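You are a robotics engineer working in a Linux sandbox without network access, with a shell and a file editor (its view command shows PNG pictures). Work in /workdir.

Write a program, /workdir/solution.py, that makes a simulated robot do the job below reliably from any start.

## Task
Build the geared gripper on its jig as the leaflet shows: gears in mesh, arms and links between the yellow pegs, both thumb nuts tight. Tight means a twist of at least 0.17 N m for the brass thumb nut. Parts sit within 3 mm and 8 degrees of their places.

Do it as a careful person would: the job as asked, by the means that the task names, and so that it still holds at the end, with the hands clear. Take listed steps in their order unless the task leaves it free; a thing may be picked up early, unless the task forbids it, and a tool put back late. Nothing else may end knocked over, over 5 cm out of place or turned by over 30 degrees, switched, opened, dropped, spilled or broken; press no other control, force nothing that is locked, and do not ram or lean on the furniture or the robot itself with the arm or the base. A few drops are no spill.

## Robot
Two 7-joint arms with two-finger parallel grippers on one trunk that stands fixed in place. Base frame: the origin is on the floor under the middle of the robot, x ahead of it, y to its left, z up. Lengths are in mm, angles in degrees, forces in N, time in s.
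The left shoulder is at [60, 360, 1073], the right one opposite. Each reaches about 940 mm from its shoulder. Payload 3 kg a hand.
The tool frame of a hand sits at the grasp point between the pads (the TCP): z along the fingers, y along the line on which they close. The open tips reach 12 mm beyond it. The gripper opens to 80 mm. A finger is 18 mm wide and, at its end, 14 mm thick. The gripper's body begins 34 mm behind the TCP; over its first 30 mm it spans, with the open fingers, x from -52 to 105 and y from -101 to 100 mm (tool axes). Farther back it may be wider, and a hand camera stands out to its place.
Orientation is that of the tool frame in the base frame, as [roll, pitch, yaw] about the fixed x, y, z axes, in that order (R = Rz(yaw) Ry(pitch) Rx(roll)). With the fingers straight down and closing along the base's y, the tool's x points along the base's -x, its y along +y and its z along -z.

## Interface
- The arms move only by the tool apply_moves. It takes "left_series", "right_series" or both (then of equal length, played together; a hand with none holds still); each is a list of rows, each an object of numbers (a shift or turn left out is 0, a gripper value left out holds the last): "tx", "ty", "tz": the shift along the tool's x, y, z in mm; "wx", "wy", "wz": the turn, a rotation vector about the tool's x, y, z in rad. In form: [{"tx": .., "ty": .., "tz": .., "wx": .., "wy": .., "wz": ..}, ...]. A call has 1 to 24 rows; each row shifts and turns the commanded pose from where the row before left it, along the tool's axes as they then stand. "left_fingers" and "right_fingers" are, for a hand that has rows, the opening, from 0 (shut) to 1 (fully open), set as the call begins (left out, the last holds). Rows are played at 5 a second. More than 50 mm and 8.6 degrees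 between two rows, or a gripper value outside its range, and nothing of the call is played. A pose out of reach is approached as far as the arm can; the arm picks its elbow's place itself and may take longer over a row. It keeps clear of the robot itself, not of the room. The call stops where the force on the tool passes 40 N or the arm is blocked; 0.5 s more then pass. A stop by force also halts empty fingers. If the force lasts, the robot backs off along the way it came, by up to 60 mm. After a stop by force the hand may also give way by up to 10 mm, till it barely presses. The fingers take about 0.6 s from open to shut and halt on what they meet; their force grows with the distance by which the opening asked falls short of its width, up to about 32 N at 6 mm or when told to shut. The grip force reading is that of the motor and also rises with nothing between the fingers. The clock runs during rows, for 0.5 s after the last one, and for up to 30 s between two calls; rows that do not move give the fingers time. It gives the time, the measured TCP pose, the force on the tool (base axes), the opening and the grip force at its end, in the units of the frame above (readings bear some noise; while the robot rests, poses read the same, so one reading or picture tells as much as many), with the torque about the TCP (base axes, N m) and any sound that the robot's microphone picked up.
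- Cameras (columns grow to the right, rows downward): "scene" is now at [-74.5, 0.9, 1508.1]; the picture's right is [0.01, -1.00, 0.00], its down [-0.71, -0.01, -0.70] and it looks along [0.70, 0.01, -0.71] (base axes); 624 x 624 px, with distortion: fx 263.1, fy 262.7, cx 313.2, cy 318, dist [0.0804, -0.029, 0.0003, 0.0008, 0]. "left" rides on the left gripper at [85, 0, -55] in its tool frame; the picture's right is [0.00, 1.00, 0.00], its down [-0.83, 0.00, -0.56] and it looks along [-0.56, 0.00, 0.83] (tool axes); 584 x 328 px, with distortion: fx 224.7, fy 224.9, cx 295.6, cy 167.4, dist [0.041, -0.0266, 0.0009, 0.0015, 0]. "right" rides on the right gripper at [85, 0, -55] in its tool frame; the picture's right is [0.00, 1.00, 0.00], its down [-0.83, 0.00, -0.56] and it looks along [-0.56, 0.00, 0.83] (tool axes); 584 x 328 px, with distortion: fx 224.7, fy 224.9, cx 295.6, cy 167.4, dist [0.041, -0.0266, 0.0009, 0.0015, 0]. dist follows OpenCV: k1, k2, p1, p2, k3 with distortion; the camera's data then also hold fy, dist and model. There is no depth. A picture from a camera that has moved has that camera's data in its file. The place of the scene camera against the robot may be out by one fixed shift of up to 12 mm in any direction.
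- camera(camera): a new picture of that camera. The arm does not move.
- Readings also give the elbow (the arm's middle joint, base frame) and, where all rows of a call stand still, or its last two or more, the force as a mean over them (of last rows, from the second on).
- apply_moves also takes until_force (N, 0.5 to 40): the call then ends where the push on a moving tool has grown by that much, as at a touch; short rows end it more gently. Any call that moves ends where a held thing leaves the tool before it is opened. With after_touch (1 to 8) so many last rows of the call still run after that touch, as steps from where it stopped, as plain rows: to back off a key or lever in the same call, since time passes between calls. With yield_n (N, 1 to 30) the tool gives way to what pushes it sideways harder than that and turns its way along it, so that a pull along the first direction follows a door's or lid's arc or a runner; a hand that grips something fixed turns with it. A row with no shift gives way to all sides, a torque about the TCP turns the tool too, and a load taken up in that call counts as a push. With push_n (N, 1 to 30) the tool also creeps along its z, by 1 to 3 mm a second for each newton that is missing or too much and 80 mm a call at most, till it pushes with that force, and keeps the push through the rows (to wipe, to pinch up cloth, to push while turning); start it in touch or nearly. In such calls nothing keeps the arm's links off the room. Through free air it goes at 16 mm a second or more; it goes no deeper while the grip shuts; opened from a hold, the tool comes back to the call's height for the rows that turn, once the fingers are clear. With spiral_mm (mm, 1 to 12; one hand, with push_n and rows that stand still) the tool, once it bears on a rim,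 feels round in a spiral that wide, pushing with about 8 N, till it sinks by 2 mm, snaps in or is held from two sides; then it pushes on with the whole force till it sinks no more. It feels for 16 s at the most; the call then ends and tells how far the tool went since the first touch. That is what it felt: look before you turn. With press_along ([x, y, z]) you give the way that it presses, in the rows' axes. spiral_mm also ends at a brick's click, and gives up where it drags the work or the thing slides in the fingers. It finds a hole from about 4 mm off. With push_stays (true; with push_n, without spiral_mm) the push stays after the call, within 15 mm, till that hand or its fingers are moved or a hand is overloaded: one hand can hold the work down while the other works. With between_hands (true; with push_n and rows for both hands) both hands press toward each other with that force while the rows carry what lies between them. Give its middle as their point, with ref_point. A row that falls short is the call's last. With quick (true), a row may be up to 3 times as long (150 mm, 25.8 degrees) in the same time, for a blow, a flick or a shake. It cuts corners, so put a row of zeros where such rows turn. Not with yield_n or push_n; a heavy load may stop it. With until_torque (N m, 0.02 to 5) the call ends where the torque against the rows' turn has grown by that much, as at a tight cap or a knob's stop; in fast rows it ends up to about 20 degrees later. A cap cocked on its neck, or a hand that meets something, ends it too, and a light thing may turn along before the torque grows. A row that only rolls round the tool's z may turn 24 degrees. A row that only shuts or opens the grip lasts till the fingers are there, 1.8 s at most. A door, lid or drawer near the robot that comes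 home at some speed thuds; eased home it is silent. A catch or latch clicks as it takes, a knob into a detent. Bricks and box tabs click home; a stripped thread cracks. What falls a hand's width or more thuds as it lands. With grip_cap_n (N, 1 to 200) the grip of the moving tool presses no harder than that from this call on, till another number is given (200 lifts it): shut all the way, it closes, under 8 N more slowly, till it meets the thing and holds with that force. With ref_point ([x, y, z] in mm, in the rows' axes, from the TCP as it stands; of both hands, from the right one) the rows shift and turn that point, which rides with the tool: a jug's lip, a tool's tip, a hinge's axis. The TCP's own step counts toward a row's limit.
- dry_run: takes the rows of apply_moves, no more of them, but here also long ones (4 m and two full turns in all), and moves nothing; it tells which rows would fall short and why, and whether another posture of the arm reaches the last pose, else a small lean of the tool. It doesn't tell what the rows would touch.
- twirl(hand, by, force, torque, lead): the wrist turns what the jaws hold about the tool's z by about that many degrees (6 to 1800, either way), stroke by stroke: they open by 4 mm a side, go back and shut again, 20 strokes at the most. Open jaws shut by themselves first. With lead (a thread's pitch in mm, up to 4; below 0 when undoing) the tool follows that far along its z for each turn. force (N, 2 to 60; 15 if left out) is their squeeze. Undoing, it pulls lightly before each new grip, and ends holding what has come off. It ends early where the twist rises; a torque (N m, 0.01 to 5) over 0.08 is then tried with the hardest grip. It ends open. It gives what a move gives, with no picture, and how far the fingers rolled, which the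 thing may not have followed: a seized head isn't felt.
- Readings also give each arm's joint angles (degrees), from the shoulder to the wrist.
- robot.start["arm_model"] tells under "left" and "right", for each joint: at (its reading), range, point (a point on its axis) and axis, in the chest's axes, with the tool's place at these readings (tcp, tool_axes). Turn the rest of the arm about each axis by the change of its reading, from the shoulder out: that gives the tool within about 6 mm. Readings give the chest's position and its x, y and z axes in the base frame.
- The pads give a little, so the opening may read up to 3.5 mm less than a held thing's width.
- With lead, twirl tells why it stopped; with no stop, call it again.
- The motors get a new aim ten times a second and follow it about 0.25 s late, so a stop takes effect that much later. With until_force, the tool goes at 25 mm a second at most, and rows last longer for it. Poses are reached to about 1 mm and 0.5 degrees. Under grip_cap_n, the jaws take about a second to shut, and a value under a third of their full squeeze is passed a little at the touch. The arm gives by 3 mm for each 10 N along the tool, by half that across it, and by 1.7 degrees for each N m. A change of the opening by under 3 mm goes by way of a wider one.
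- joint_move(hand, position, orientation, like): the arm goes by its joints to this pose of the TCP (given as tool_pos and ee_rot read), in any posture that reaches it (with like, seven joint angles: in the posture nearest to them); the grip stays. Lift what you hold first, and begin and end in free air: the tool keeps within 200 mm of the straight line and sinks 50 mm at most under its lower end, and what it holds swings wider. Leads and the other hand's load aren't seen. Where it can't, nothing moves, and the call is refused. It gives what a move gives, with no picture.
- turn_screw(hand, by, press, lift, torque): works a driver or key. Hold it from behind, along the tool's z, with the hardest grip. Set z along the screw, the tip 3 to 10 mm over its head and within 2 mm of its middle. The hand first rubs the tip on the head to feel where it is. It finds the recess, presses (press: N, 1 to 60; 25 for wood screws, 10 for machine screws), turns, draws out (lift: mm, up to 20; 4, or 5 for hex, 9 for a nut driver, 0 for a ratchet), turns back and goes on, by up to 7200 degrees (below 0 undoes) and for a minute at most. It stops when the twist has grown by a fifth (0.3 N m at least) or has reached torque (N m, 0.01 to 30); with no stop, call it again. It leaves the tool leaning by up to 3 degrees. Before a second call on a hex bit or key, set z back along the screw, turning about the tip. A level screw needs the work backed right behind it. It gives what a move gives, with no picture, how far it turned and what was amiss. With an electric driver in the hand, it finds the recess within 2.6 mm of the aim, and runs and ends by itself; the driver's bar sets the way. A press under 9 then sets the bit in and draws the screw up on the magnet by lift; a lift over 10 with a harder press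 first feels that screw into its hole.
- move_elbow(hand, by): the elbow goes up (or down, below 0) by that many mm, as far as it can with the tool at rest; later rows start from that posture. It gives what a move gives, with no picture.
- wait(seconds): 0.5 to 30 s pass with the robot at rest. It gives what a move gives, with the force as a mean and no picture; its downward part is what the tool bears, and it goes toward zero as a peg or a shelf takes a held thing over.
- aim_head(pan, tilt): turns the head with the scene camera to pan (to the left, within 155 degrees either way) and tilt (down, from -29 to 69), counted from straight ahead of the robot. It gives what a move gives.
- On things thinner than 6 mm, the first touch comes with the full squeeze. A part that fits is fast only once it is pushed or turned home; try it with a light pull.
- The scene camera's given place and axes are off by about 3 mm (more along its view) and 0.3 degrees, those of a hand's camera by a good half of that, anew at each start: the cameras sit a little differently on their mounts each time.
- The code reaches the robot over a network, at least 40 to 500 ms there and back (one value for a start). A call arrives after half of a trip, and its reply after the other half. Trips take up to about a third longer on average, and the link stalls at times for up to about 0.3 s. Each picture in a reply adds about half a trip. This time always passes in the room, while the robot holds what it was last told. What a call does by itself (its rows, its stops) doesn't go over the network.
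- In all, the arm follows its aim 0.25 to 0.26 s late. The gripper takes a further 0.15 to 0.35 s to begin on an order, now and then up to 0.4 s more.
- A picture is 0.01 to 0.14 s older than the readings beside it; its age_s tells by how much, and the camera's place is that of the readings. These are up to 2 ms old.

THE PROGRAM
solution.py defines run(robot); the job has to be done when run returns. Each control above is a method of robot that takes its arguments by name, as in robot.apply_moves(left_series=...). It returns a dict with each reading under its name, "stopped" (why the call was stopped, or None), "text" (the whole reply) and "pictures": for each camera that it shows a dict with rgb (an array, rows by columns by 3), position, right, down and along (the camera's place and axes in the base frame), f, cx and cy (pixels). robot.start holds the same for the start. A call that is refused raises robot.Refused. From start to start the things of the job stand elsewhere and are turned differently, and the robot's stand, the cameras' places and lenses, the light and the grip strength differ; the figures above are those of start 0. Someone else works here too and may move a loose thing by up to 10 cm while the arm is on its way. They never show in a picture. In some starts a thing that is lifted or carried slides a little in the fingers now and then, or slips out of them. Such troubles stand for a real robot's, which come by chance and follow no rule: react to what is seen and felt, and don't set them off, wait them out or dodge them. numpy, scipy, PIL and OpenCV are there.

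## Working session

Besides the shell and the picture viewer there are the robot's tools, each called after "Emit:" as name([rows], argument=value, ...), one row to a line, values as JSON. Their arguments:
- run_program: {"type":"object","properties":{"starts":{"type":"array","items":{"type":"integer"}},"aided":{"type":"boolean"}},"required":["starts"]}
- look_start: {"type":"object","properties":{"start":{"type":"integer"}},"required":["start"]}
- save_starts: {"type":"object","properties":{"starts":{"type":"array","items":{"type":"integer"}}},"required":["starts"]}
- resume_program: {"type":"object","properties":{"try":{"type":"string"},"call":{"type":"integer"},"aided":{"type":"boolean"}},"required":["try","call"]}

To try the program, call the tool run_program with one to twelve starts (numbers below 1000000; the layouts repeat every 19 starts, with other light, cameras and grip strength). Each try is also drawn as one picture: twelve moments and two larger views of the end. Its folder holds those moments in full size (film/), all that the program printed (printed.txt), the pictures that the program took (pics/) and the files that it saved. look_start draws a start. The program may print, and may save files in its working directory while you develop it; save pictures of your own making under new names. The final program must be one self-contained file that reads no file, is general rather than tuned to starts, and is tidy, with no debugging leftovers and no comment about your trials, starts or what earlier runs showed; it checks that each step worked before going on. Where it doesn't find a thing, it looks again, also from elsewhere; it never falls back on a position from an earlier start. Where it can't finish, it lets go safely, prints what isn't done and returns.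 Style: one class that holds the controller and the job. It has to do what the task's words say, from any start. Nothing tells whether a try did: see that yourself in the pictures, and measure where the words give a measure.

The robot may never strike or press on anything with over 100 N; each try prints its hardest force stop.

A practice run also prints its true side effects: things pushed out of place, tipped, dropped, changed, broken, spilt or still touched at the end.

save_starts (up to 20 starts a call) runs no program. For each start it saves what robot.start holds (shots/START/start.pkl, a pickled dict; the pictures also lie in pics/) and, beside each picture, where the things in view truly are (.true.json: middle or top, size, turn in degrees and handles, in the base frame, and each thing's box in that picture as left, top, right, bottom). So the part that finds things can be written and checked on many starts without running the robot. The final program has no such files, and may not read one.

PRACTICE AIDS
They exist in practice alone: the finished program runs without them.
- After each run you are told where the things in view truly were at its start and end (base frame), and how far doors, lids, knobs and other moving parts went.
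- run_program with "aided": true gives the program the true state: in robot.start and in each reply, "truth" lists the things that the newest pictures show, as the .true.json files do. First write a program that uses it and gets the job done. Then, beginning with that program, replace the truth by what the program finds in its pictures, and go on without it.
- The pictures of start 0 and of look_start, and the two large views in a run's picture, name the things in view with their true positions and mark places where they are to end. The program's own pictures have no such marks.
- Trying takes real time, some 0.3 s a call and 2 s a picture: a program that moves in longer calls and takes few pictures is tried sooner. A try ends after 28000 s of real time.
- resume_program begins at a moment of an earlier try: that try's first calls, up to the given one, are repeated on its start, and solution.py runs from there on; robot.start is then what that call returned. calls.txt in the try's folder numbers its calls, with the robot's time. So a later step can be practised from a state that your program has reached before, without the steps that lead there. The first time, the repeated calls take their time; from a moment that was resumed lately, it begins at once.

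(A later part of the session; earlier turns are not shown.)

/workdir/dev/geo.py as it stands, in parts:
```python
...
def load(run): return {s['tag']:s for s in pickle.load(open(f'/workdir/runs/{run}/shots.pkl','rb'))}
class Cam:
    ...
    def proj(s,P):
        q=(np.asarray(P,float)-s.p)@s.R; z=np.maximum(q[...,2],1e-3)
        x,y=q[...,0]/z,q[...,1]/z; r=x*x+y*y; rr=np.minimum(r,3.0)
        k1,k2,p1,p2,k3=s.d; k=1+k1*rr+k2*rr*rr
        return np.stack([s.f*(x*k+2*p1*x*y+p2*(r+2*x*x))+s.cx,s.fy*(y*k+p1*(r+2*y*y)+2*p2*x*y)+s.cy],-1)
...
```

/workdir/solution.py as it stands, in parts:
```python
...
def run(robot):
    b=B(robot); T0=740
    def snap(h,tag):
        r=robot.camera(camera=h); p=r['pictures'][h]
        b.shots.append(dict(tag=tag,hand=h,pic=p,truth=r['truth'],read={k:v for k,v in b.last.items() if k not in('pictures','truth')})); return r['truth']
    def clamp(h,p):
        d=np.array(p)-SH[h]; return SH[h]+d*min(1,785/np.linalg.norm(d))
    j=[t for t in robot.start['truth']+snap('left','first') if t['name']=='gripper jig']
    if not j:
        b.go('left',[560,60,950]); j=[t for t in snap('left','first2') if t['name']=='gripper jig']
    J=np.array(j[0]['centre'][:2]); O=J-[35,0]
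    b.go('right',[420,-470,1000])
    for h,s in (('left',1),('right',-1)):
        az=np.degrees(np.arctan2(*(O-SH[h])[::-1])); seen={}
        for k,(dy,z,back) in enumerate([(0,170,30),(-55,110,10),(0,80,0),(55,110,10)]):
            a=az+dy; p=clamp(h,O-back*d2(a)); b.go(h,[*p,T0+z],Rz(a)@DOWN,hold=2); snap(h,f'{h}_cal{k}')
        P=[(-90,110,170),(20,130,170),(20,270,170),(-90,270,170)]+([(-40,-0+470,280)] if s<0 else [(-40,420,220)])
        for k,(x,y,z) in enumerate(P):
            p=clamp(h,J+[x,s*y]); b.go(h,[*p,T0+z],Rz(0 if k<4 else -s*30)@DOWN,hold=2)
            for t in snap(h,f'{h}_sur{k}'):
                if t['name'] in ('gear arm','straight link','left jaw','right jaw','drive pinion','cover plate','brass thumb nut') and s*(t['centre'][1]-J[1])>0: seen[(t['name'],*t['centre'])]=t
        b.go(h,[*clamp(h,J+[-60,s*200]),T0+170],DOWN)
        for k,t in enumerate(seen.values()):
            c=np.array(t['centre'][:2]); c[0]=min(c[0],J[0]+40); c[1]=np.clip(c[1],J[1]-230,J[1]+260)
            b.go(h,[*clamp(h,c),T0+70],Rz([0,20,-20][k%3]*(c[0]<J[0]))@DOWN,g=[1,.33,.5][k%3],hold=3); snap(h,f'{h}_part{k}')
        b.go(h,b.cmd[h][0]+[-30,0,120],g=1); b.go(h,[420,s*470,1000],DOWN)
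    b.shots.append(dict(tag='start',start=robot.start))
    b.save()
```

View /workdir/pics/a.png

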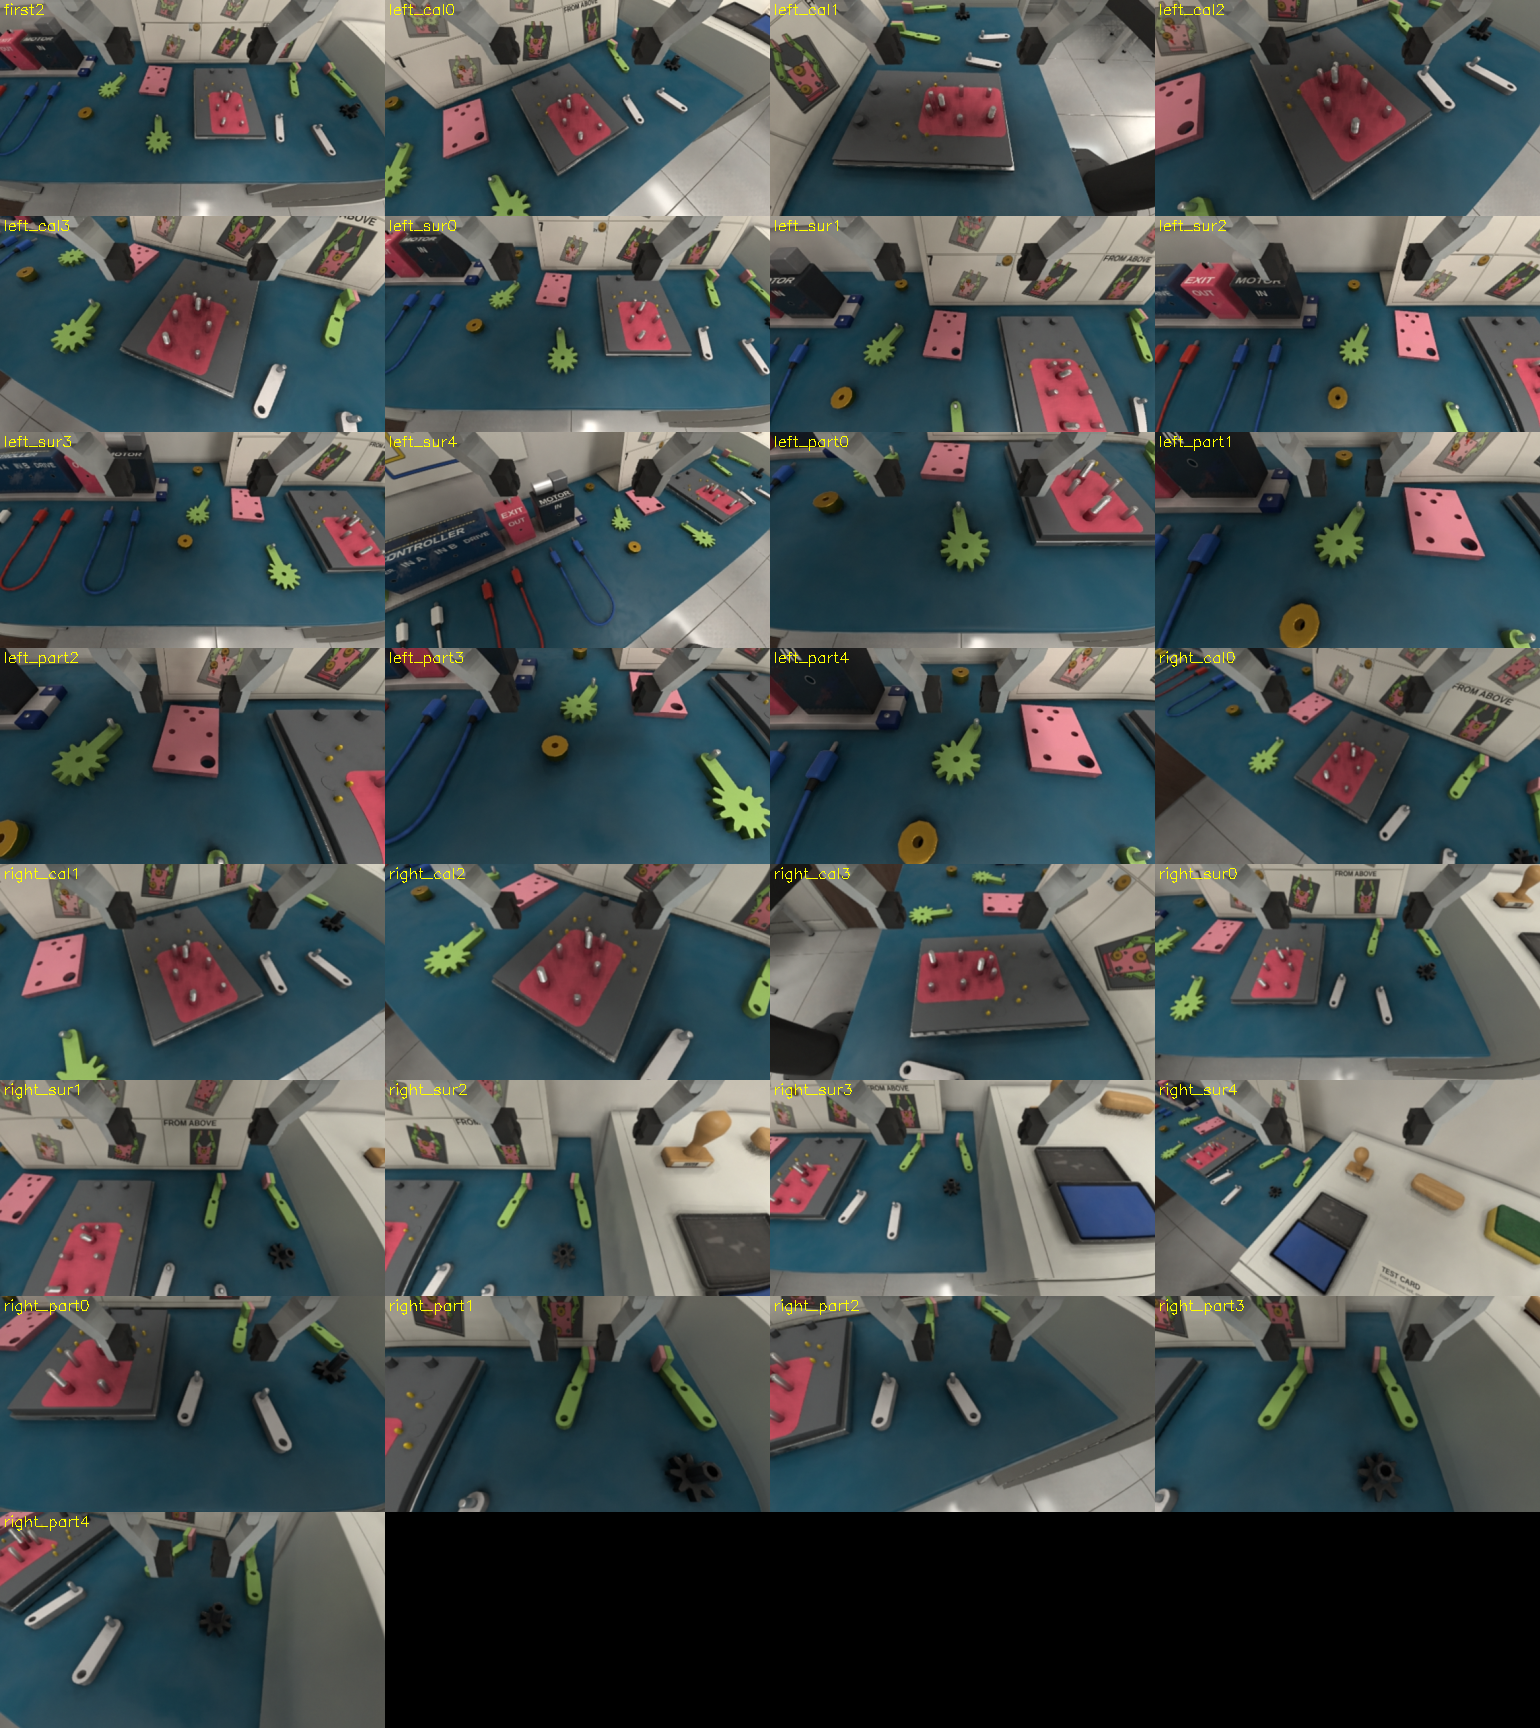

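```bash
cd /workdir/dev; cat > col.py <<'EOF'
from geo import *
import glob,collections
def d2(a): return np.array([np.cos(np.radians(a)),np.sin(np.radians(a))])
D=collections.defaultdict(list)
for run in sorted(glob.glob('/workdir/runs/009_*')):
    S=pickle.load(open(run+'/shots.pkl','rb'))[:-1]
    for s in S:
        c=Cam(s['pic']); a=c.rgb.astype(float); b=cv2.blur(c.rgb,(3,3)).astype(float)
        m=(b[...,0]<.6*b[...,2])&(b[...,1]>.65*b[...,2])&(b[...,2]>30)
        if m.sum()<3000: continue
        T=np.median(a[m],0); D['table'].append(np.r_[T,T])
        def samp(name,P):
            u=c.proj(np.array(P,float)).round().astype(int)
            if 5<u[0]<579 and 125<u[1]<323 and np.linalg.norm(np.array(P)-c.p)<300: D[name].append(np.r_[b[u[1],u[0]],T])
        for t in s['truth']:
            p=np.array(t['centre'][:2]); n=t['name']; y=t.get('yaw',0)
            if n=='gear arm': samp('green',[*(p+12*d2(y)),748])
            if n=='straight link': samp('white',[*(p-5*d2(y)),748])
            if n=='cover plate': samp('pink',[*p,748])
            if n=='brass thumb nut': samp('brass',[*(p+[-7,0]),755])
            if n=='drive pinion': samp('black',[*(p+[-9,0]),748])
            if n=='gripper jig': samp('red',[*(p+[-50,0]),758]); samp('grey',[*(p+[-50,50]),758])
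np.set_printoptions(precision=2,suppress=True,linewidth=150)
for k,v in D.items():
    v=np.array(v); c=v[:,:3]; T=v[:,3:]
    print(k,len(v)); q=[1,10,50,90,99]
    print('  rgb',np.percentile(c,q,axis=0).T.round().tolist())
    print('  R/G',np.percentile(c[:,0]/c[:,1],q),'B/G',np.percentile(c[:,2]/c[:,1],q),'G/Tg',np.percentile(c[:,1]/T[:,1],q))
    print('  norm B/G',np.percentile(c[:,2]/c[:,1]/(T[:,2]/T[:,1])*1.27,q))
EOF
python3 col.py
```

```text
table 234
  rgb [[20.0, 23.0, 31.0, 37.0, 41.0], [42.0, 48.0, 60.0, 69.0, 77.0], [53.0, 60.0, 74.0, 86.0, 95.0]]
  R/G [0.43 0.48 0.51 0.55 0.58] B/G [1.16 1.18 1.25 1.29 1.36] G/Tg [1. 1. 1. 1. 1.]
  norm B/G [1.27 1.27 1.27 1.27 1.27]
pink 100
  rgb [[31.0, 135.0, 167.0, 213.0, 237.0], [31.0, 80.0, 104.0, 132.0, 144.0], [29.0, 87.0, 119.0, 148.0, 165.0]]
  R/G [1.   1.52 1.64 1.75 1.81] B/G [0.94 1.05 1.14 1.19 1.23] G/Tg [0.48 1.54 1.74 2.16 2.34]
  norm B/G [0.99 1.12 1.15 1.17 1.18]
red 101
  rgb [[111.0, 120.0, 142.0, 179.0, 192.0], [44.0, 48.0, 56.0, 73.0, 87.0], [54.0, 60.0, 71.0, 88.0, 108.0]]
  R/G [1.51 2.25 2.52 2.68 2.8 ] B/G [1.06 1.17 1.25 1.31 1.37] G/Tg [0.72 0.81 0.95 1.21 1.65]
  norm B/G [1.07 1.24 1.28 1.31 1.33]
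white 102
  rgb [[43.0, 126.0, 165.0, 200.0, 219.0], [42.0, 123.0, 164.0, 198.0, 219.0], [43.0, 123.0, 165.0, 198.0, 225.0]]
  R/G [0.94 0.98 1.02 1.08 1.1 ] B/G [0.94 0.96 1.01 1.05 1.08] G/Tg [0.74 2.26 2.57 3.   3.18]
  norm B/G [1.01 1.02 1.03 1.05 1.07]
green 86
  rgb [[70.0, 84.0, 105.0, 137.0, 164.0], [92.0, 106.0, 136.0, 174.0, 198.0], [52.0, 57.0, 76.0, 98.0, 110.0]]
  R/G [0.71 0.75 0.79 0.84 0.89] B/G [0.48 0.5  0.54 0.58 0.86] G/Tg [1.72 2.01 2.35 2.77 3.02]
  norm B/G [0.51 0.53 0.55 0.59 0.88]
grey 68
  rgb [[51.0, 55.0, 66.0, 88.0, 136.0], [52.0, 57.0, 68.0, 89.0, 141.0], [55.0, 60.0, 72.0, 94.0, 143.0]]
  R/G [0.89 0.94 0.98 1.04 1.07] B/G [0.98 1.   1.05 1.1  1.13] G/Tg [0.84 0.95 1.17 1.31 2.44]
  norm B/G [1.03 1.05 1.07 1.09 1.1 ]
brass 98
  rgb [[58.0, 77.0, 104.0, 126.0, 162.0], [42.0, 62.0, 80.0, 99.0, 170.0], [15.0, 20.0, 30.0, 50.0, 177.0]]
  R/G [0.95 1.17 1.29 1.39 1.43] B/G [0.24 0.29 0.36 0.66 1.03] G/Tg [0.87 1.2  1.47 1.83 2.73]
  norm B/G [0.26 0.3  0.37 0.65 1.04]
black 40
  rgb [[15.0, 22.0, 31.0, 47.0, 116.0], [16.0, 22.0, 31.0, 47.0, 117.0], [18.0, 23.0, 31.0, 47.0, 114.0]]
  R/G [0.89 0.97 1.   1.05 1.08] B/G [0.94 0.96 1.03 1.09 1.15] G/Tg [0.26 0.39 0.49 0.77 1.81]
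  norm B/G [1.   1.02 1.05 1.08 1.16]
```

```bash
mkdir -p /workdir/src; cd /workdir/src; cat > a_shapes.py <<'EOF'
"""Builds the geared gripper on its jig.

Lengths are in mm and angles in degrees; a pose is a 4x4 matrix.  A hand's pose has its
origin at the TCP, x away from the hand camera, y along the closing line and z up the fingers.
"""
from types import SimpleNamespace as Record

import cv2
import numpy as np
from numpy.linalg import inv, norm
from scipy import ndimage
from scipy.optimize import least_squares
from scipy.spatial.transform import Rotation

# ---------------------------------------------------------------- geometry


def frame(x=0.0, y=0.0, z=0.0, yaw=0.0, pitch=0.0, roll=0.0):
    pose = np.eye(4)
    pose[:3, :3] = Rotation.from_euler("xyz", [roll, pitch, yaw], degrees=True).as_matrix()
    pose[:3, 3] = x, y, z
    return pose


def moved(pose, points):
    return np.asarray(points, float) @ pose[:3, :3].T + pose[:3, 3]


def raised(pose, by):
    return frame(z=by) @ pose


def heading(pose):
    return np.degrees(np.arctan2(pose[1, 0], pose[0, 0]))


def lean(pose):
    return np.degrees(np.arccos(np.clip(pose[2, 2], -1, 1)))


def wrap(angle, period=360.0):
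    return (angle + period / 2) % period - period / 2


def polar(radius, angle):
    angle = np.radians(angle)
    return np.stack([radius * np.cos(angle), radius * np.sin(angle)], -1)


def at_height(points, z):
    return np.concatenate([points, np.zeros(points.shape[:-1] + (1,)) + np.asarray(z)[..., None]], -1)


# ---------------------------------------------------------------- shapes: each is a list of prisms


def disc(x, y, radius, corners=20):
    return polar(radius, np.arange(corners) * 360 / corners) + (x, y)


def box(x0, x1, y0, y1):
    (x0, x1), (y0, y1) = sorted((x0, x1)), sorted((y0, y1))
    return np.array([(x0, y0), (x1, y0), (x1, y1), (x0, y1)], float)


def rounded(centres, radius):
    points = np.vstack([disc(x, y, radius, 24) for x, y in centres]).astype(np.float32)
    return cv2.convexHull(points)[:, 0].astype(float)


def cog(flank, angles):
    """Outline of a gear; flank lists (radius, half width) of a tooth from root to tip."""
    tooth = np.array([(r, -w) for r, w in flank] + list(flank[::-1]))
    return np.vstack([moved(frame(yaw=a), at_height(tooth, 0))[:, :2] for a in angles])


def prism(colour, outline, low, high, holes=()):
    """A prism, with points and outward normals spread along its outline and its holes."""
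    rings = [outline] + [disc(*hole)[::-1] for hole in holes]
    points, normals, inner = [], [], []
    for number, ring in enumerate(rings):
        for a, b in zip(ring, np.roll(ring, -1, 0)):
            count = max(1, round(norm(b - a) / 2))
            points += [a + (b - a) * (k + 0.5) / count for k in range(count)]
            normals += [np.array([b[1] - a[1], a[0] - b[0], 0]) / norm(b - a)] * count
            inner += [number > 0] * count
    return Record(colour=colour, rings=rings, low=low, high=high,
                  points=np.array(points), normals=np.array(normals), inner=np.array(inner))


def pin(x, y, low, high, radius=2.6, colour="steel"):
    return prism(colour, disc(x, y, radius, 10), low, high)


ARM, ARM_ANGLE = 44.6, 37.5
GEAR_PIN, LINK_PIN, PINION_PIN = (0, 20), (33.75, 9), (-33.3, -20)
STUDS = (20.8, 0), (-32.8, 14)
PEGS = (67.8, 23.6), (56.6, 38.1), (34.0, 34.7), (22.6, 49.1)
JIG_HEIGHT, COVER_SEAT, THICKNESS = 17.8, 8.3, 8.0


def both_sides(places):
    return [(x, side * y) for x, y in places for side in (1, -1)]


def jaw_shape(side):
    holes = [(0, 0, 3.2), (33.75, -11 * side, 3.2)]
    return [prism("green", rounded([(0, 0), (33.75, -11 * side)], 7.6), 0, 8, holes),
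            prism("green", rounded([(44, -13.7 * side), (72, -21.1 * side)], 6.3), 0, 8),
            prism("green", box(61.1, 82.9, -21.2 * side, -28.2 * side), 0, 22),
            prism("pink", box(61.1, 82.9, -28.2 * side, -34.2 * side), 0, 22)]


SHAPES = {
    "jig": [prism("grey", box(-55, 125, -65, 65), -JIG_HEIGHT, -0.1),
            prism("red", rounded(box(-40, 36, -24, 24), 10), 0, 0),
            pin(*PINION_PIN, 0, 14)]
    + [pin(x, y, 0, 18.3) for x, y in both_sides([GEAR_PIN, LINK_PIN])]
    + [pin(x, y, 0, 25.5, 3.0) for x, y in STUDS]
    + [pin(x, y, 0, 4.5, 1.6, "yellow") for x, y in both_sides(PEGS)]
    + [pin(x, y, 0, 8, 4.0, "grey") for x, y in both_sides([(110, 22)])],
    "gear arm": [prism("green", cog([(15.5, 2.67), (19.5, 2.37), (22.9, 1.45)], 7.5 + 30 * np.arange(1, 11)),
                       0, 8, [(0, 0, 3.05)]),
                 prism("green", rounded([(12, 0), (ARM, 0)], 6.6), 0, 8),
                 prism("green", np.vstack([(5, 0), polar(15.7, np.arange(-45, 31, 15))]), 0, 8),
                 pin(ARM, 0, 8, 20)],
    "link": [prism("white", rounded([(0, 0), (ARM, 0)], 6.7), 0, 8, [(0, 0, 3.0)]), pin(ARM, 0, 8, 20)],
    "pinion": [prism("black", cog([(8.8, 2.3), (13.0, 2.3), (16.2, 1.2)], 22.5 + 45 * np.arange(8)), 0, 8),
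               prism("black", disc(0, 0, 6), 8, 26)],
    "left jaw": jaw_shape(1),
    "right jaw": jaw_shape(-1),
    "cover": [prism("pink", box(-44.8, 43.1, -29.6, 29.6), 0, 8,
                    [(x, y, 3.4) for x, y in both_sides([GEAR_PIN, LINK_PIN]) + list(STUDS)]
                    + [(*PINION_PIN, 6.85)])],
    "nut": [prism("brass", disc(0, 0, 12.5, 12), 4.5, 15, [(0, 0, 3.0)]), prism("brass", disc(0, 0, 6), 0, 4.5)],
}
PARTS = [kind for kind in SHAPES if kind != "jig"]
SYMMETRY = {"pinion": 45, "nut": 30}


def fingers(opening):
    half = opening / 2
    steps = (0, 14, -12, 10), (0, 20, 10, 19), (0, 26, 19, 34)
    return [prism("finger", box(-9, 9, side * (half + inner), side * (half + outer)), low, high)
            for side in (1, -1) for inner, outer, low, high in steps]


def thing(kind, pose):
    return Record(kind=kind, shape=SHAPES[kind], pose=pose)


EOF
cat > b_vision.py <<'EOF'
# ---------------------------------------------------------------- vision

# Logarithms of red over green and of blue over green.
HUES = {"table": (-0.67, 0.22), "blue": (-0.75, 0.75), "neutral": (0.0, 0.03), "green": (-0.24, -0.62),
        "brass": (0.25, -1.0), "pink": (0.49, 0.13), "red": (0.92, 0.22)}
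# Logarithm of the brightness over that of the table.
SHADES = {"black": (-9, 0.05), "grey": (-0.35, 0.6), "white": (0.5, 9)}
TRACED = "green", "brass", "pink", "red", "white", "black"
FLAT = 30, 30, 0, 30, 0, 0


def make_view(picture, pose, occluders=()):
    """A picture, taken by a camera at pose, with a mask for each colour."""
    rgb = picture["rgb"].astype(np.float32)
    log = np.log(cv2.GaussianBlur(rgb, (0, 0), 0.8) + 1)
    hue = np.argmin([np.hypot(log[..., 0] - log[..., 1] - red, log[..., 2] - log[..., 1] - blue)
                     for red, blue in HUES.values()], axis=0)
    masks = {name: hue == number for number, name in enumerate(HUES)}
    shade = log[..., 1] - np.median(log[..., 1][masks["table"]] if masks["table"].any() else log[..., 1])
    masks.update({name: masks["neutral"] & (low < shade) & (shade < high) for name, (low, high) in SHADES.items()})
    return Record(rgb=rgb, pose=pose, occluders=list(occluders), masks=masks, contrasts={}, dist=picture["dist"],
                  focal=np.array([picture["f"], picture["fy"]]), centre=np.array([picture["cx"], picture["cy"]]))


def project(view, points):
    local = (points - view.pose[:3, 3]) @ view.pose[:3, :3]
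    x, y = np.moveaxis(local[..., :2] / np.maximum(local[..., 2:], 1e-2), -1, 0)
    k1, k2, p1, p2, _ = view.dist
    square = np.minimum(x * x + y * y, 3.0)
    radial = 1 + k1 * square + k2 * square ** 2
    lens = [x * radial + 2 * p1 * x * y + p2 * (square + 2 * x * x),
            y * radial + 2 * p2 * x * y + p1 * (square + 2 * y * y)]
    return np.clip(np.stack(lens, -1) * view.focal + view.centre, -9000, 9000)


def sample(image, pixels, outside=0.0, method=cv2.INTER_LINEAR):
    where = np.asarray(pixels, np.float32).reshape(len(pixels), -1, 2)
    values = cv2.remap(image.astype(np.float32, copy=False), where, None, method, borderValue=outside)
    return values.reshape(pixels.shape[:-1])


def paint(things, to_pixels, size, value):
    """Draws things slice by slice from below; value(thing, prism, height) gives each slice's shade."""
    slices = []
    for item in things:
        for solid in item.shape:
            for z in np.linspace(solid.low, solid.high, int(np.ceil((solid.high - solid.low) / 2)) + 1):
                rings = [moved(item.pose, at_height(ring, z)) for ring in solid.rings]
                slices.append((rings[0][:, 2].max(), item, solid, rings))
    image = np.zeros(size, np.float32)
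    for height, item, solid, rings in sorted(slices, key=lambda entry: entry[0]):
        polygons = [np.round(8 * to_pixels(ring)).astype(np.int32) for ring in rings]
        cv2.fillPoly(image, polygons, float(value(item, solid, height)), shift=3)
    return image


def outline_mask(view, things):
    return paint(things, lambda points: project(view, points), view.rgb.shape[:2], lambda *_: 1) > 0


def contrast(view, colour):
    """A picture that falls off across the outline of things of this colour."""
    if colour not in view.contrasts:
        if colour == "white":
            image = view.rgb[..., 1]
        elif colour == "black":
            image = -view.rgb.max(-1)
        else:
            axis = np.exp([HUES[colour][0], 0, HUES[colour][1]])
            image = -norm(np.cross(view.rgb, axis / norm(axis)), axis=-1)
        view.contrasts[colour] = np.ascontiguousarray(image, np.float32)
    return view.contrasts[colour]


def trace(view, things, others, span):
    """Finds the edges of things within span pixels of where they are expected.

    Gives the edge points, their places and normals in the picture, and how many should have shown.
    """
    colours = list(TRACED)
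    own = {id(item) for item in things}

    def label(item, solid, _):
        return (colours.index(solid.colour) + 1 if solid.colour in colours else 9) + 10 * (id(item) in own)

    labels = paint(things + list(others) + view.occluders, lambda p: project(view, p), view.rgb.shape[:2], label)
    steps = np.arange(-span - 2, span + 2.1, 0.5)
    found, expected = [(np.zeros((0, 3)), np.zeros((0, 2)), np.zeros((0, 2)))], 0
    for item, solid in [(item, solid) for item in things for solid in item.shape if solid.colour in colours]:
        eye = moved(inv(item.pose), view.pose[:3, 3])
        near, far = (solid.high, solid.low) if eye[2] > solid.low else (solid.low, solid.high)
        side_shows = np.sum((eye[:2] - solid.points) * solid.normals[:, :2], 1) > 0
        local = at_height(solid.points, np.where(side_shows & ~solid.inner & (solid.colour != "white"), far, near))
        points = moved(item.pose, local)
        pixels = project(view, points)
        along = project(view, moved(item.pose, local + 0.2 * np.cross((0, 0, 1), solid.normals))) - pixels
        along /= norm(along, axis=1, keepdims=True) + 1e-9
        out = along[:, ::-1] * (1, -1)
        out *= np.sign(np.sum(out * (project(view, moved(item.pose, local + 0.2 * solid.normals)) - pixels), 1))[:, None]
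        number = colours.index(solid.colour) + 1
        inside = sample(labels, pixels - 1.5 * out, -1, cv2.INTER_NEAREST)
        beyond = sample(labels, pixels + 2.0 * out, -1, cv2.INTER_NEAREST)
        open_edge = solid.inner | (side_shows & (solid.colour == "white")) | (beyond % 10 != number)
        shows = (inside == number + 10) & (beyond >= 0) & open_edge
        expected += shows.sum()
        lines = pixels[:, None] + steps[:, None] * out[:, None]
        profile = np.mean([np.where(solid.inner[:, None], sample(view.rgb[..., 1], lines + k * along[:, None]),
                                    sample(contrast(view, solid.colour), lines + k * along[:, None]))
                           for k in (-0.7, 0, 0.7)], 0)
        fall = -2 * ndimage.gaussian_filter1d(profile, 1.4, axis=1, order=1)
        coloured = sample(view.masks[solid.colour], lines - 2.0 * out[:, None]) > 0.3
        peak = (fall >= np.roll(fall, 1, 1)) & (fall >= np.roll(fall, -1, 1)) & (np.abs(steps) <= span)
        strength = fall * (peak & coloured) / (1 + (steps / span) ** 2)
        best, rows = np.clip(strength.argmax(1), 1, len(steps) - 2), np.arange(len(pixels))
        before, top, after = (fall[rows, best + k] for k in (-1, 0, 1))
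        offset = steps[best] + 0.25 * (before - after) / np.minimum(before - 2 * top + after, -1e-6)
        good = shows & (strength[rows, best] > 2.0)
        found.append((points[good], (pixels + offset[:, None] * out)[good], out[good]))
    return (*map(np.vstack, zip(*found)), expected)


def edge_errors(view, edges, change=np.eye(4)):
    points, pixels, normals, _ = edges
    return np.sum((project(view, moved(change, points)) - pixels) * normals, 1)


def fit(views, things, others=(), freedom=FLAT, pivot=None, spans=(5, 3, 2)):
    """Moves things as one body onto their edges in the views.

    freedom tells how far they may be off about the pivot: x, y, z, yaw, pitch, roll.
    Gives the first thing's pose and the share of the expected edges that were found there.
    """
    pivot = things[0].pose if pivot is None else pivot
    free = np.flatnonzero(freedom)
    scale = np.array(freedom, float)[free]

    def change(values):
        return pivot @ frame(*np.eye(6)[:, free] @ values) @ inv(pivot)

    values = np.zeros(len(free))
    for span in spans:
        current = change(values)
        placed = [Record(shape=item.shape, pose=current @ item.pose) for item in things]
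        edges = [trace(view, placed, others, span) for view in views]

        def errors(trial):
            step = change(trial) @ inv(current)
            return np.concatenate([edge_errors(view, found, step) for view, found in zip(views, edges)])

        values = least_squares(lambda trial: np.r_[errors(trial), trial / scale], values,
                               loss="cauchy", f_scale=span / 5, max_nfev=12).x
    expected = sum(found[3] for found in edges)
    return change(values) @ things[0].pose, np.sum(np.abs(errors(values)) < 0.8) / max(expected, 25)


def search(view, things, height, centre, radius, period=360, cell=1.5, count=3):
    """Likely poses of the body that things make up, lying level at this height, by its colours from above."""
    home = inv(things[0].pose)
    body = [Record(shape=item.shape, pose=home @ item.pose) for item in things]
    corners = np.vstack([moved(item.pose, at_height(solid.rings[0], 0)) for item in body for solid in item.shape])
    half = int((norm(corners, axis=1).max() + 9) / cell)
    names = [name for name in view.masks if any(solid.colour == name for item in body for solid in item.shape)]
    plan = paint(body, lambda points: points[:, :2] / cell + half, (2 * half + 1,) * 2,
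                 lambda _, solid, __: names.index(solid.colour) + 1 if solid.colour in names else -1)
    axis = np.arange(-radius, radius, cell)
    ground = np.stack(np.meshgrid(centre[0] + axis, centre[1] + axis), -1)
    pixels = project(view, at_height(ground, height + things[0].shape[0].high))
    hidden = outline_mask(view, view.occluders)
    layers = []
    for number, name in enumerate(names, 1):
        face = (plan == number).astype(np.uint8)
        border = cv2.dilate(face, np.ones((9, 9), np.uint8)) * (plan != number) * (plan >= 0)
        weights = (face / max(face.sum(), 1) - border / border.sum()) * face.sum() / np.sum(plan > 0)
        layers.append((sample(np.where(hidden, 0.3, view.masks[name]), pixels, 0.3), weights.astype(np.float32)))
    best, turns = np.full(ground.shape[:2], -1.0), np.zeros(ground.shape[:2])
    for turn in np.arange(0, period, 5):
        spin = cv2.getRotationMatrix2D((half, half), -float(turn), 1)
        score = sum(cv2.filter2D(seen, -1, cv2.warpAffine(weights, spin, weights.shape)) for seen, weights in layers)
        turns[score > best] = turn
        best = np.maximum(best, score)
    poses = []
    for _ in range(count):
        row, column = np.unravel_index(best.argmax(), best.shape)
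        if best[row, column] < 0.35:
            break
        poses.append((frame(*ground[row, column], height, turns[row, column]), best[row, column]))
        best[norm(ground - ground[row, column], axis=-1) < 14] = -1
    return poses


EOF
cat > /workdir/dev/load.py <<'EOF'
import pickle,glob,sys,time
src=''.join(open(f).read() for f in sorted(glob.glob('/workdir/src/[a-y]_*.py')))
open('/workdir/dev/main.py','w').write(src)
from main import *
import main
def campose(pic,cal=np.zeros(6)):
    T=np.eye(4); T[:3,:3]=Rotation.from_matrix(np.array([pic['right'],pic['down'],pic['along']]).T).as_matrix(); T[:3,3]=pic['position']; return T@frame(*cal)
MOUNT=np.eye(4); MOUNT[:3,:3]=Rotation.from_matrix(np.array([[0,1,0],[.827,0,.5622],[.5622,0,-.827]]).T).as_matrix(); MOUNT[:3,3]=(-85,0,55)
def mkview(s,cal=np.zeros(6)):
    w=s['read'][s['hand']+'_gripper_width']; H=campose(s['pic'])@inv(MOUNT)
    return make_view(s['pic'],campose(s['pic'],cal),[Record(shape=fingers(w),pose=H)])
def shots(run): return {s['tag']:s for s in pickle.load(open(f'/workdir/runs/{run}/shots.pkl','rb'))}
def tpose(t):
    n=t['name']; x,y,z=t['centre']; a=t.get('yaw',0)
    if n=='gear arm': return thing('gear arm',frame(x,y,740,a)@frame(-14.3))
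    if n=='straight link': return thing('link',frame(x,y,740,a)@frame(-22.3))
    if n=='cover plate': return thing('cover',frame(x,y,740,a+90)@frame(.85))
    if n=='brass thumb nut': return thing('nut',frame(x,y,740,a))
    if n=='drive pinion': return thing('pinion',frame(x,y,740,a))
    if n=='left jaw': return thing('left jaw',frame(x,y,740,a+90)@frame(-37.6,13.3))
    if n=='right jaw': return thing('right jaw',frame(x,y,740,a+90)@frame(-37.6,-13.3))
    if n=='gripper jig': return thing('jig',frame(x,y,757.8,a+90)@frame(-35))
def draw(view,things,sc=4,pad=14,others=(),size=None):
    P,E,N,n=trace(view,things,others,2)
    allp=np.vstack([moved(t.pose,at_height(s.rings[0],z)) for t in things for s in t.shape for z in (s.low,s.high)]); u=project(view,allp)
    x0,y0=np.clip(u.min(0)-pad,0,(570,315)).astype(int); x1,y1=np.clip(u.max(0)+pad,10,600).astype(int)
    im=cv2.resize(np.clip(view.rgb[y0:y1,x0:x1]*1.3,0,255).astype(np.uint8),None,fx=sc,fy=sc,interpolation=cv2.INTER_CUBIC)
    f=lambda p:np.round(((p-[x0,y0]+.5)*sc-.5)).astype(np.int32)
    for t in list(things)+view.occluders:
        for s in t.shape:
            for r in s.rings: cv2.polylines(im,[f(project(view,moved(t.pose,at_height(r,s.high))))],True,(0,255,255),1)
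            cv2.polylines(im,[f(project(view,moved(t.pose,at_height(s.rings[0],s.low))))],True,(0,90,255),1)
    for e in f(E): cv2.circle(im,tuple(map(int,e)),1,(255,0,0),-1)
    return im[::-1,::-1]
def sheet(fn,ims,W=1560):
    rows=[[]];w=0
    for i in ims:
        i=i[:,:W]
        if w+i.shape[1]>W: rows.append([]); w=0
        rows[-1].append(i); w+=i.shape[1]
    out=[]
    for r in rows:
        h=max(i.shape[0] for i in r); r=np.hstack([np.pad(i,((0,h-i.shape[0]),(0,0),(0,0))) for i in r]); out.append(np.pad(r,((0,0),(0,W-r.shape[1]),(0,0))))
    cv2.imwrite(fn,np.vstack(out)[...,::-1])
np.set_printoptions(precision=2,suppress=True,linewidth=170)
EOF
cd /workdir/dev; cat > v1.py <<'EOF'
from load import *
CAL={}
for run in sorted(glob.glob('/workdir/runs/009_*')):
    S=shots(run.split('/')[-1])
    J=[tpose(t) for s in S.values() for t in s.get('truth',[]) if t['name']=='gripper jig'][0]
    for h in ('left','right'):
        t0=time.time()
        V=[mkview(S[f'{h}_cal{k}']) for k in range(4)]; P0=[v.pose for v in V]
        start=[fit([v],[J],spans=(8,4,2))[0] for v in V]
        x=np.zeros(9)
        for it in range(3):
            if it==0: E=[trace(v,[thing('jig',p)],(),2) for v,p in zip(V,start)]; cur=start
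            else:
                cur=[J.pose@frame(x[6],x[7],0,x[8])]*4; E=[trace(v,[thing('jig',p)],(),2) for v,p in zip(V,cur)]
            def res(x):
                for v,p in zip(V,P0): v.pose=p@frame(*x[:6])
                return np.concatenate([edge_errors(v,e,J.pose@frame(x[6],x[7],0,x[8])@inv(c)) for v,e,c in zip(V,E,cur)]+[x[:6]/[3,3,3,.3,.3,.3]*.3])
            o=least_squares(res,x,loss='cauchy',f_scale=.4); x=o.x; r=res(x)
        print(run[-7:],h,x,'med',np.median(np.abs(r)).round(2),len(r),sum(e[3] for e in E),round(time.time()-t0,1))
        CAL[run.split('/')[-1],h]=x[:6]
pickle.dump(CAL,open('cal.pkl','wb'))
EOF
python3 v1.py
```

```text
start10 left [ 0.51  0.2   1.52 -0.28  0.16 -0.13 -0.01 -0.11  0.17] med 0.19 517 549 1.1
start10 right [ 2.01 -0.91 -1.24  0.32 -0.11 -0.76 -0.23 -0.05 -0.75] med 0.26 531 547 1.1
start13 left [-0.77  0.8  -1.45  0.7  -0.25 -0.07  0.18  0.57 -0.55] med 0.2 458 548 1.0
start13 right [-1.56 -1.16 -0.86 -0.35  0.39 -0.06 -0.19 -0.48  0.5 ] med 0.17 532 548 0.9
start17 left [-0.03 -0.98 -0.4   0.26  0.37 -0.33 -0.32 -0.51 -0.22] med 0.28 469 548 1.1
start17 right [ 0.63 -0.65  6.93 -0.72  0.49 -0.19  0.54 -0.71  0.69] med 0.26 491 545 1.0
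_start2 left [-0.16  0.22 -0.26  0.78 -0.11 -0.33 -0.25  0.27 -0.67] med 0.25 488 546 1.0
_start2 right [-1.2  -0.64  0.16  0.19 -0.15 -0.6  -0.35 -0.88 -0.23] med 0.27 533 541 0.7
_start4 left [ 0.01  2.06  2.38  0.85  0.25 -0.18 -0.78 -0.38 -0.77] med 0.23 432 551 0.9
_start4 right [ 0.51  1.33 -0.15  0.03  0.12  0.06  0.   -0.74  0.03] med 0.25 502 535 1.0
_start5 left [ 1.86 -0.15 -0.91  1.09 -0.3  -0.22 -0.45 -0.79 -1.21] med 0.19 505 549 1.1
_start5 right [ 1.28 -0.08 -1.26 -0.33  0.03 -0.18  0.44 -0.27  0.25] med 0.22 517 544 0.8
_start6 left [-0.49  1.14  0.98  0.42  0.1  -0.24 -0.76 -0.41 -0.27] med 0.2 517 545 1.1
_start6 right [ 0.18 -0.08  2.43 -0.8   0.39 -0.13  0.24 -0.67  1.11] med 0.19 525 544 1.3
_start9 left [ 0.17  0.15  0.77  0.23  0.16 -0.38  0.39  0.39 -0.29] med 0.23 453 551 0.7
_start9 right [-0.96 -0.2   1.43 -0.32 -0.03 -0.47 -0.69 -0.1   0.44] med 0.26 528 544 0.6
```

```bash
cd /workdir/dev; cat > v2.py <<'EOF'
from load import *
CAL=pickle.load(open('cal.pkl','rb')); ims=[]
for run in ('009_start17','009_start5'):
  S=shots(run); J=[tpose(t) for s in S.values() for t in s.get('truth',[]) if t['name']=='gripper jig'][0]
  for h in ('right',):
    for k in range(4):
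        v=mkview(S[f'{h}_cal{k}'],CAL[run,h])
        for mode in (0,1):
            if mode: v.contrasts['red']=np.ascontiguousarray(v.rgb[...,0]-v.rgb[...,1])
            p,q=fit([v],[J]); e=trace(v,[thing('jig',p)],(),2); r=edge_errors(v,e)
            print(run,k,mode,(inv(J.pose)@p)[:3,3],round(heading(p),2),'q',round(q,2),'mean',r.mean().round(2),'sd',(1.48*np.median(abs(r-np.median(r)))).round(2))
        if run=='009_start17' and k in(1,2): ims.append(draw(v,[thing('jig',p)],3))
sheet('../pics/a.png',ims)
EOF
python3 v2.py
```

```text
009_start17 0 0 [ 0.56 -0.76  0.  ] 0.93 q 0.94 mean -0.04 sd 0.29
009_start17 0 1 [ 0.52 -0.72  0.  ] 0.76 q 0.95 mean -0.14 sd 0.1
009_start17 1 0 [ 0.71 -0.69  0.  ] 0.61 q 0.77 mean 0.06 sd 0.39
009_start17 1 1 [ 0.34 -0.89  0.  ] 0.71 q 0.9 mean -0.15 sd 0.16
009_start17 2 0 [ 0.49 -0.77  0.  ] 0.64 q 0.83 mean 0.04 sd 0.32
009_start17 2 1 [ 0.22 -0.61  0.  ] 0.67 q 0.89 mean -0.12 sd 0.12
009_start17 3 0 [ 0.5  -0.65  0.  ] 0.67 q 0.68 mean -0.09 sd 0.26
009_start17 3 1 [ 0.46 -0.47  0.  ] 0.73 q 0.85 mean -0.15 sd 0.18
009_start5 0 0 [ 0.51 -0.37  0.  ] 0.25 q 0.94 mean -0.04 sd 0.27
009_start5 0 1 [ 0.27 -0.28  0.  ] 0.3 q 0.96 mean 0.01 sd 0.1
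009_start5 1 0 [ 0.5  -0.17  0.  ] 0.29 q 0.86 mean 0.02 sd 0.27
009_start5 1 1 [ 0.43 -0.3   0.  ] 0.3 q 0.88 mean 0.11 sd 0.1
009_start5 2 0 [ 0.45 -0.35  0.  ] 0.21 q 0.87 mean 0.17 sd 0.22
009_start5 2 1 [ 0.47 -0.23  0.  ] 0.34 q 0.83 mean 0.2 sd 0.16
009_start5 3 0 [ 0.3  -0.18  0.  ] 0.34 q 0.81 mean -0.17 sd 0.22
009_start5 3 1 [ 0.47 -0.02  0.  ] 0.35 q 0.92 mean 0.03 sd 0.11
```

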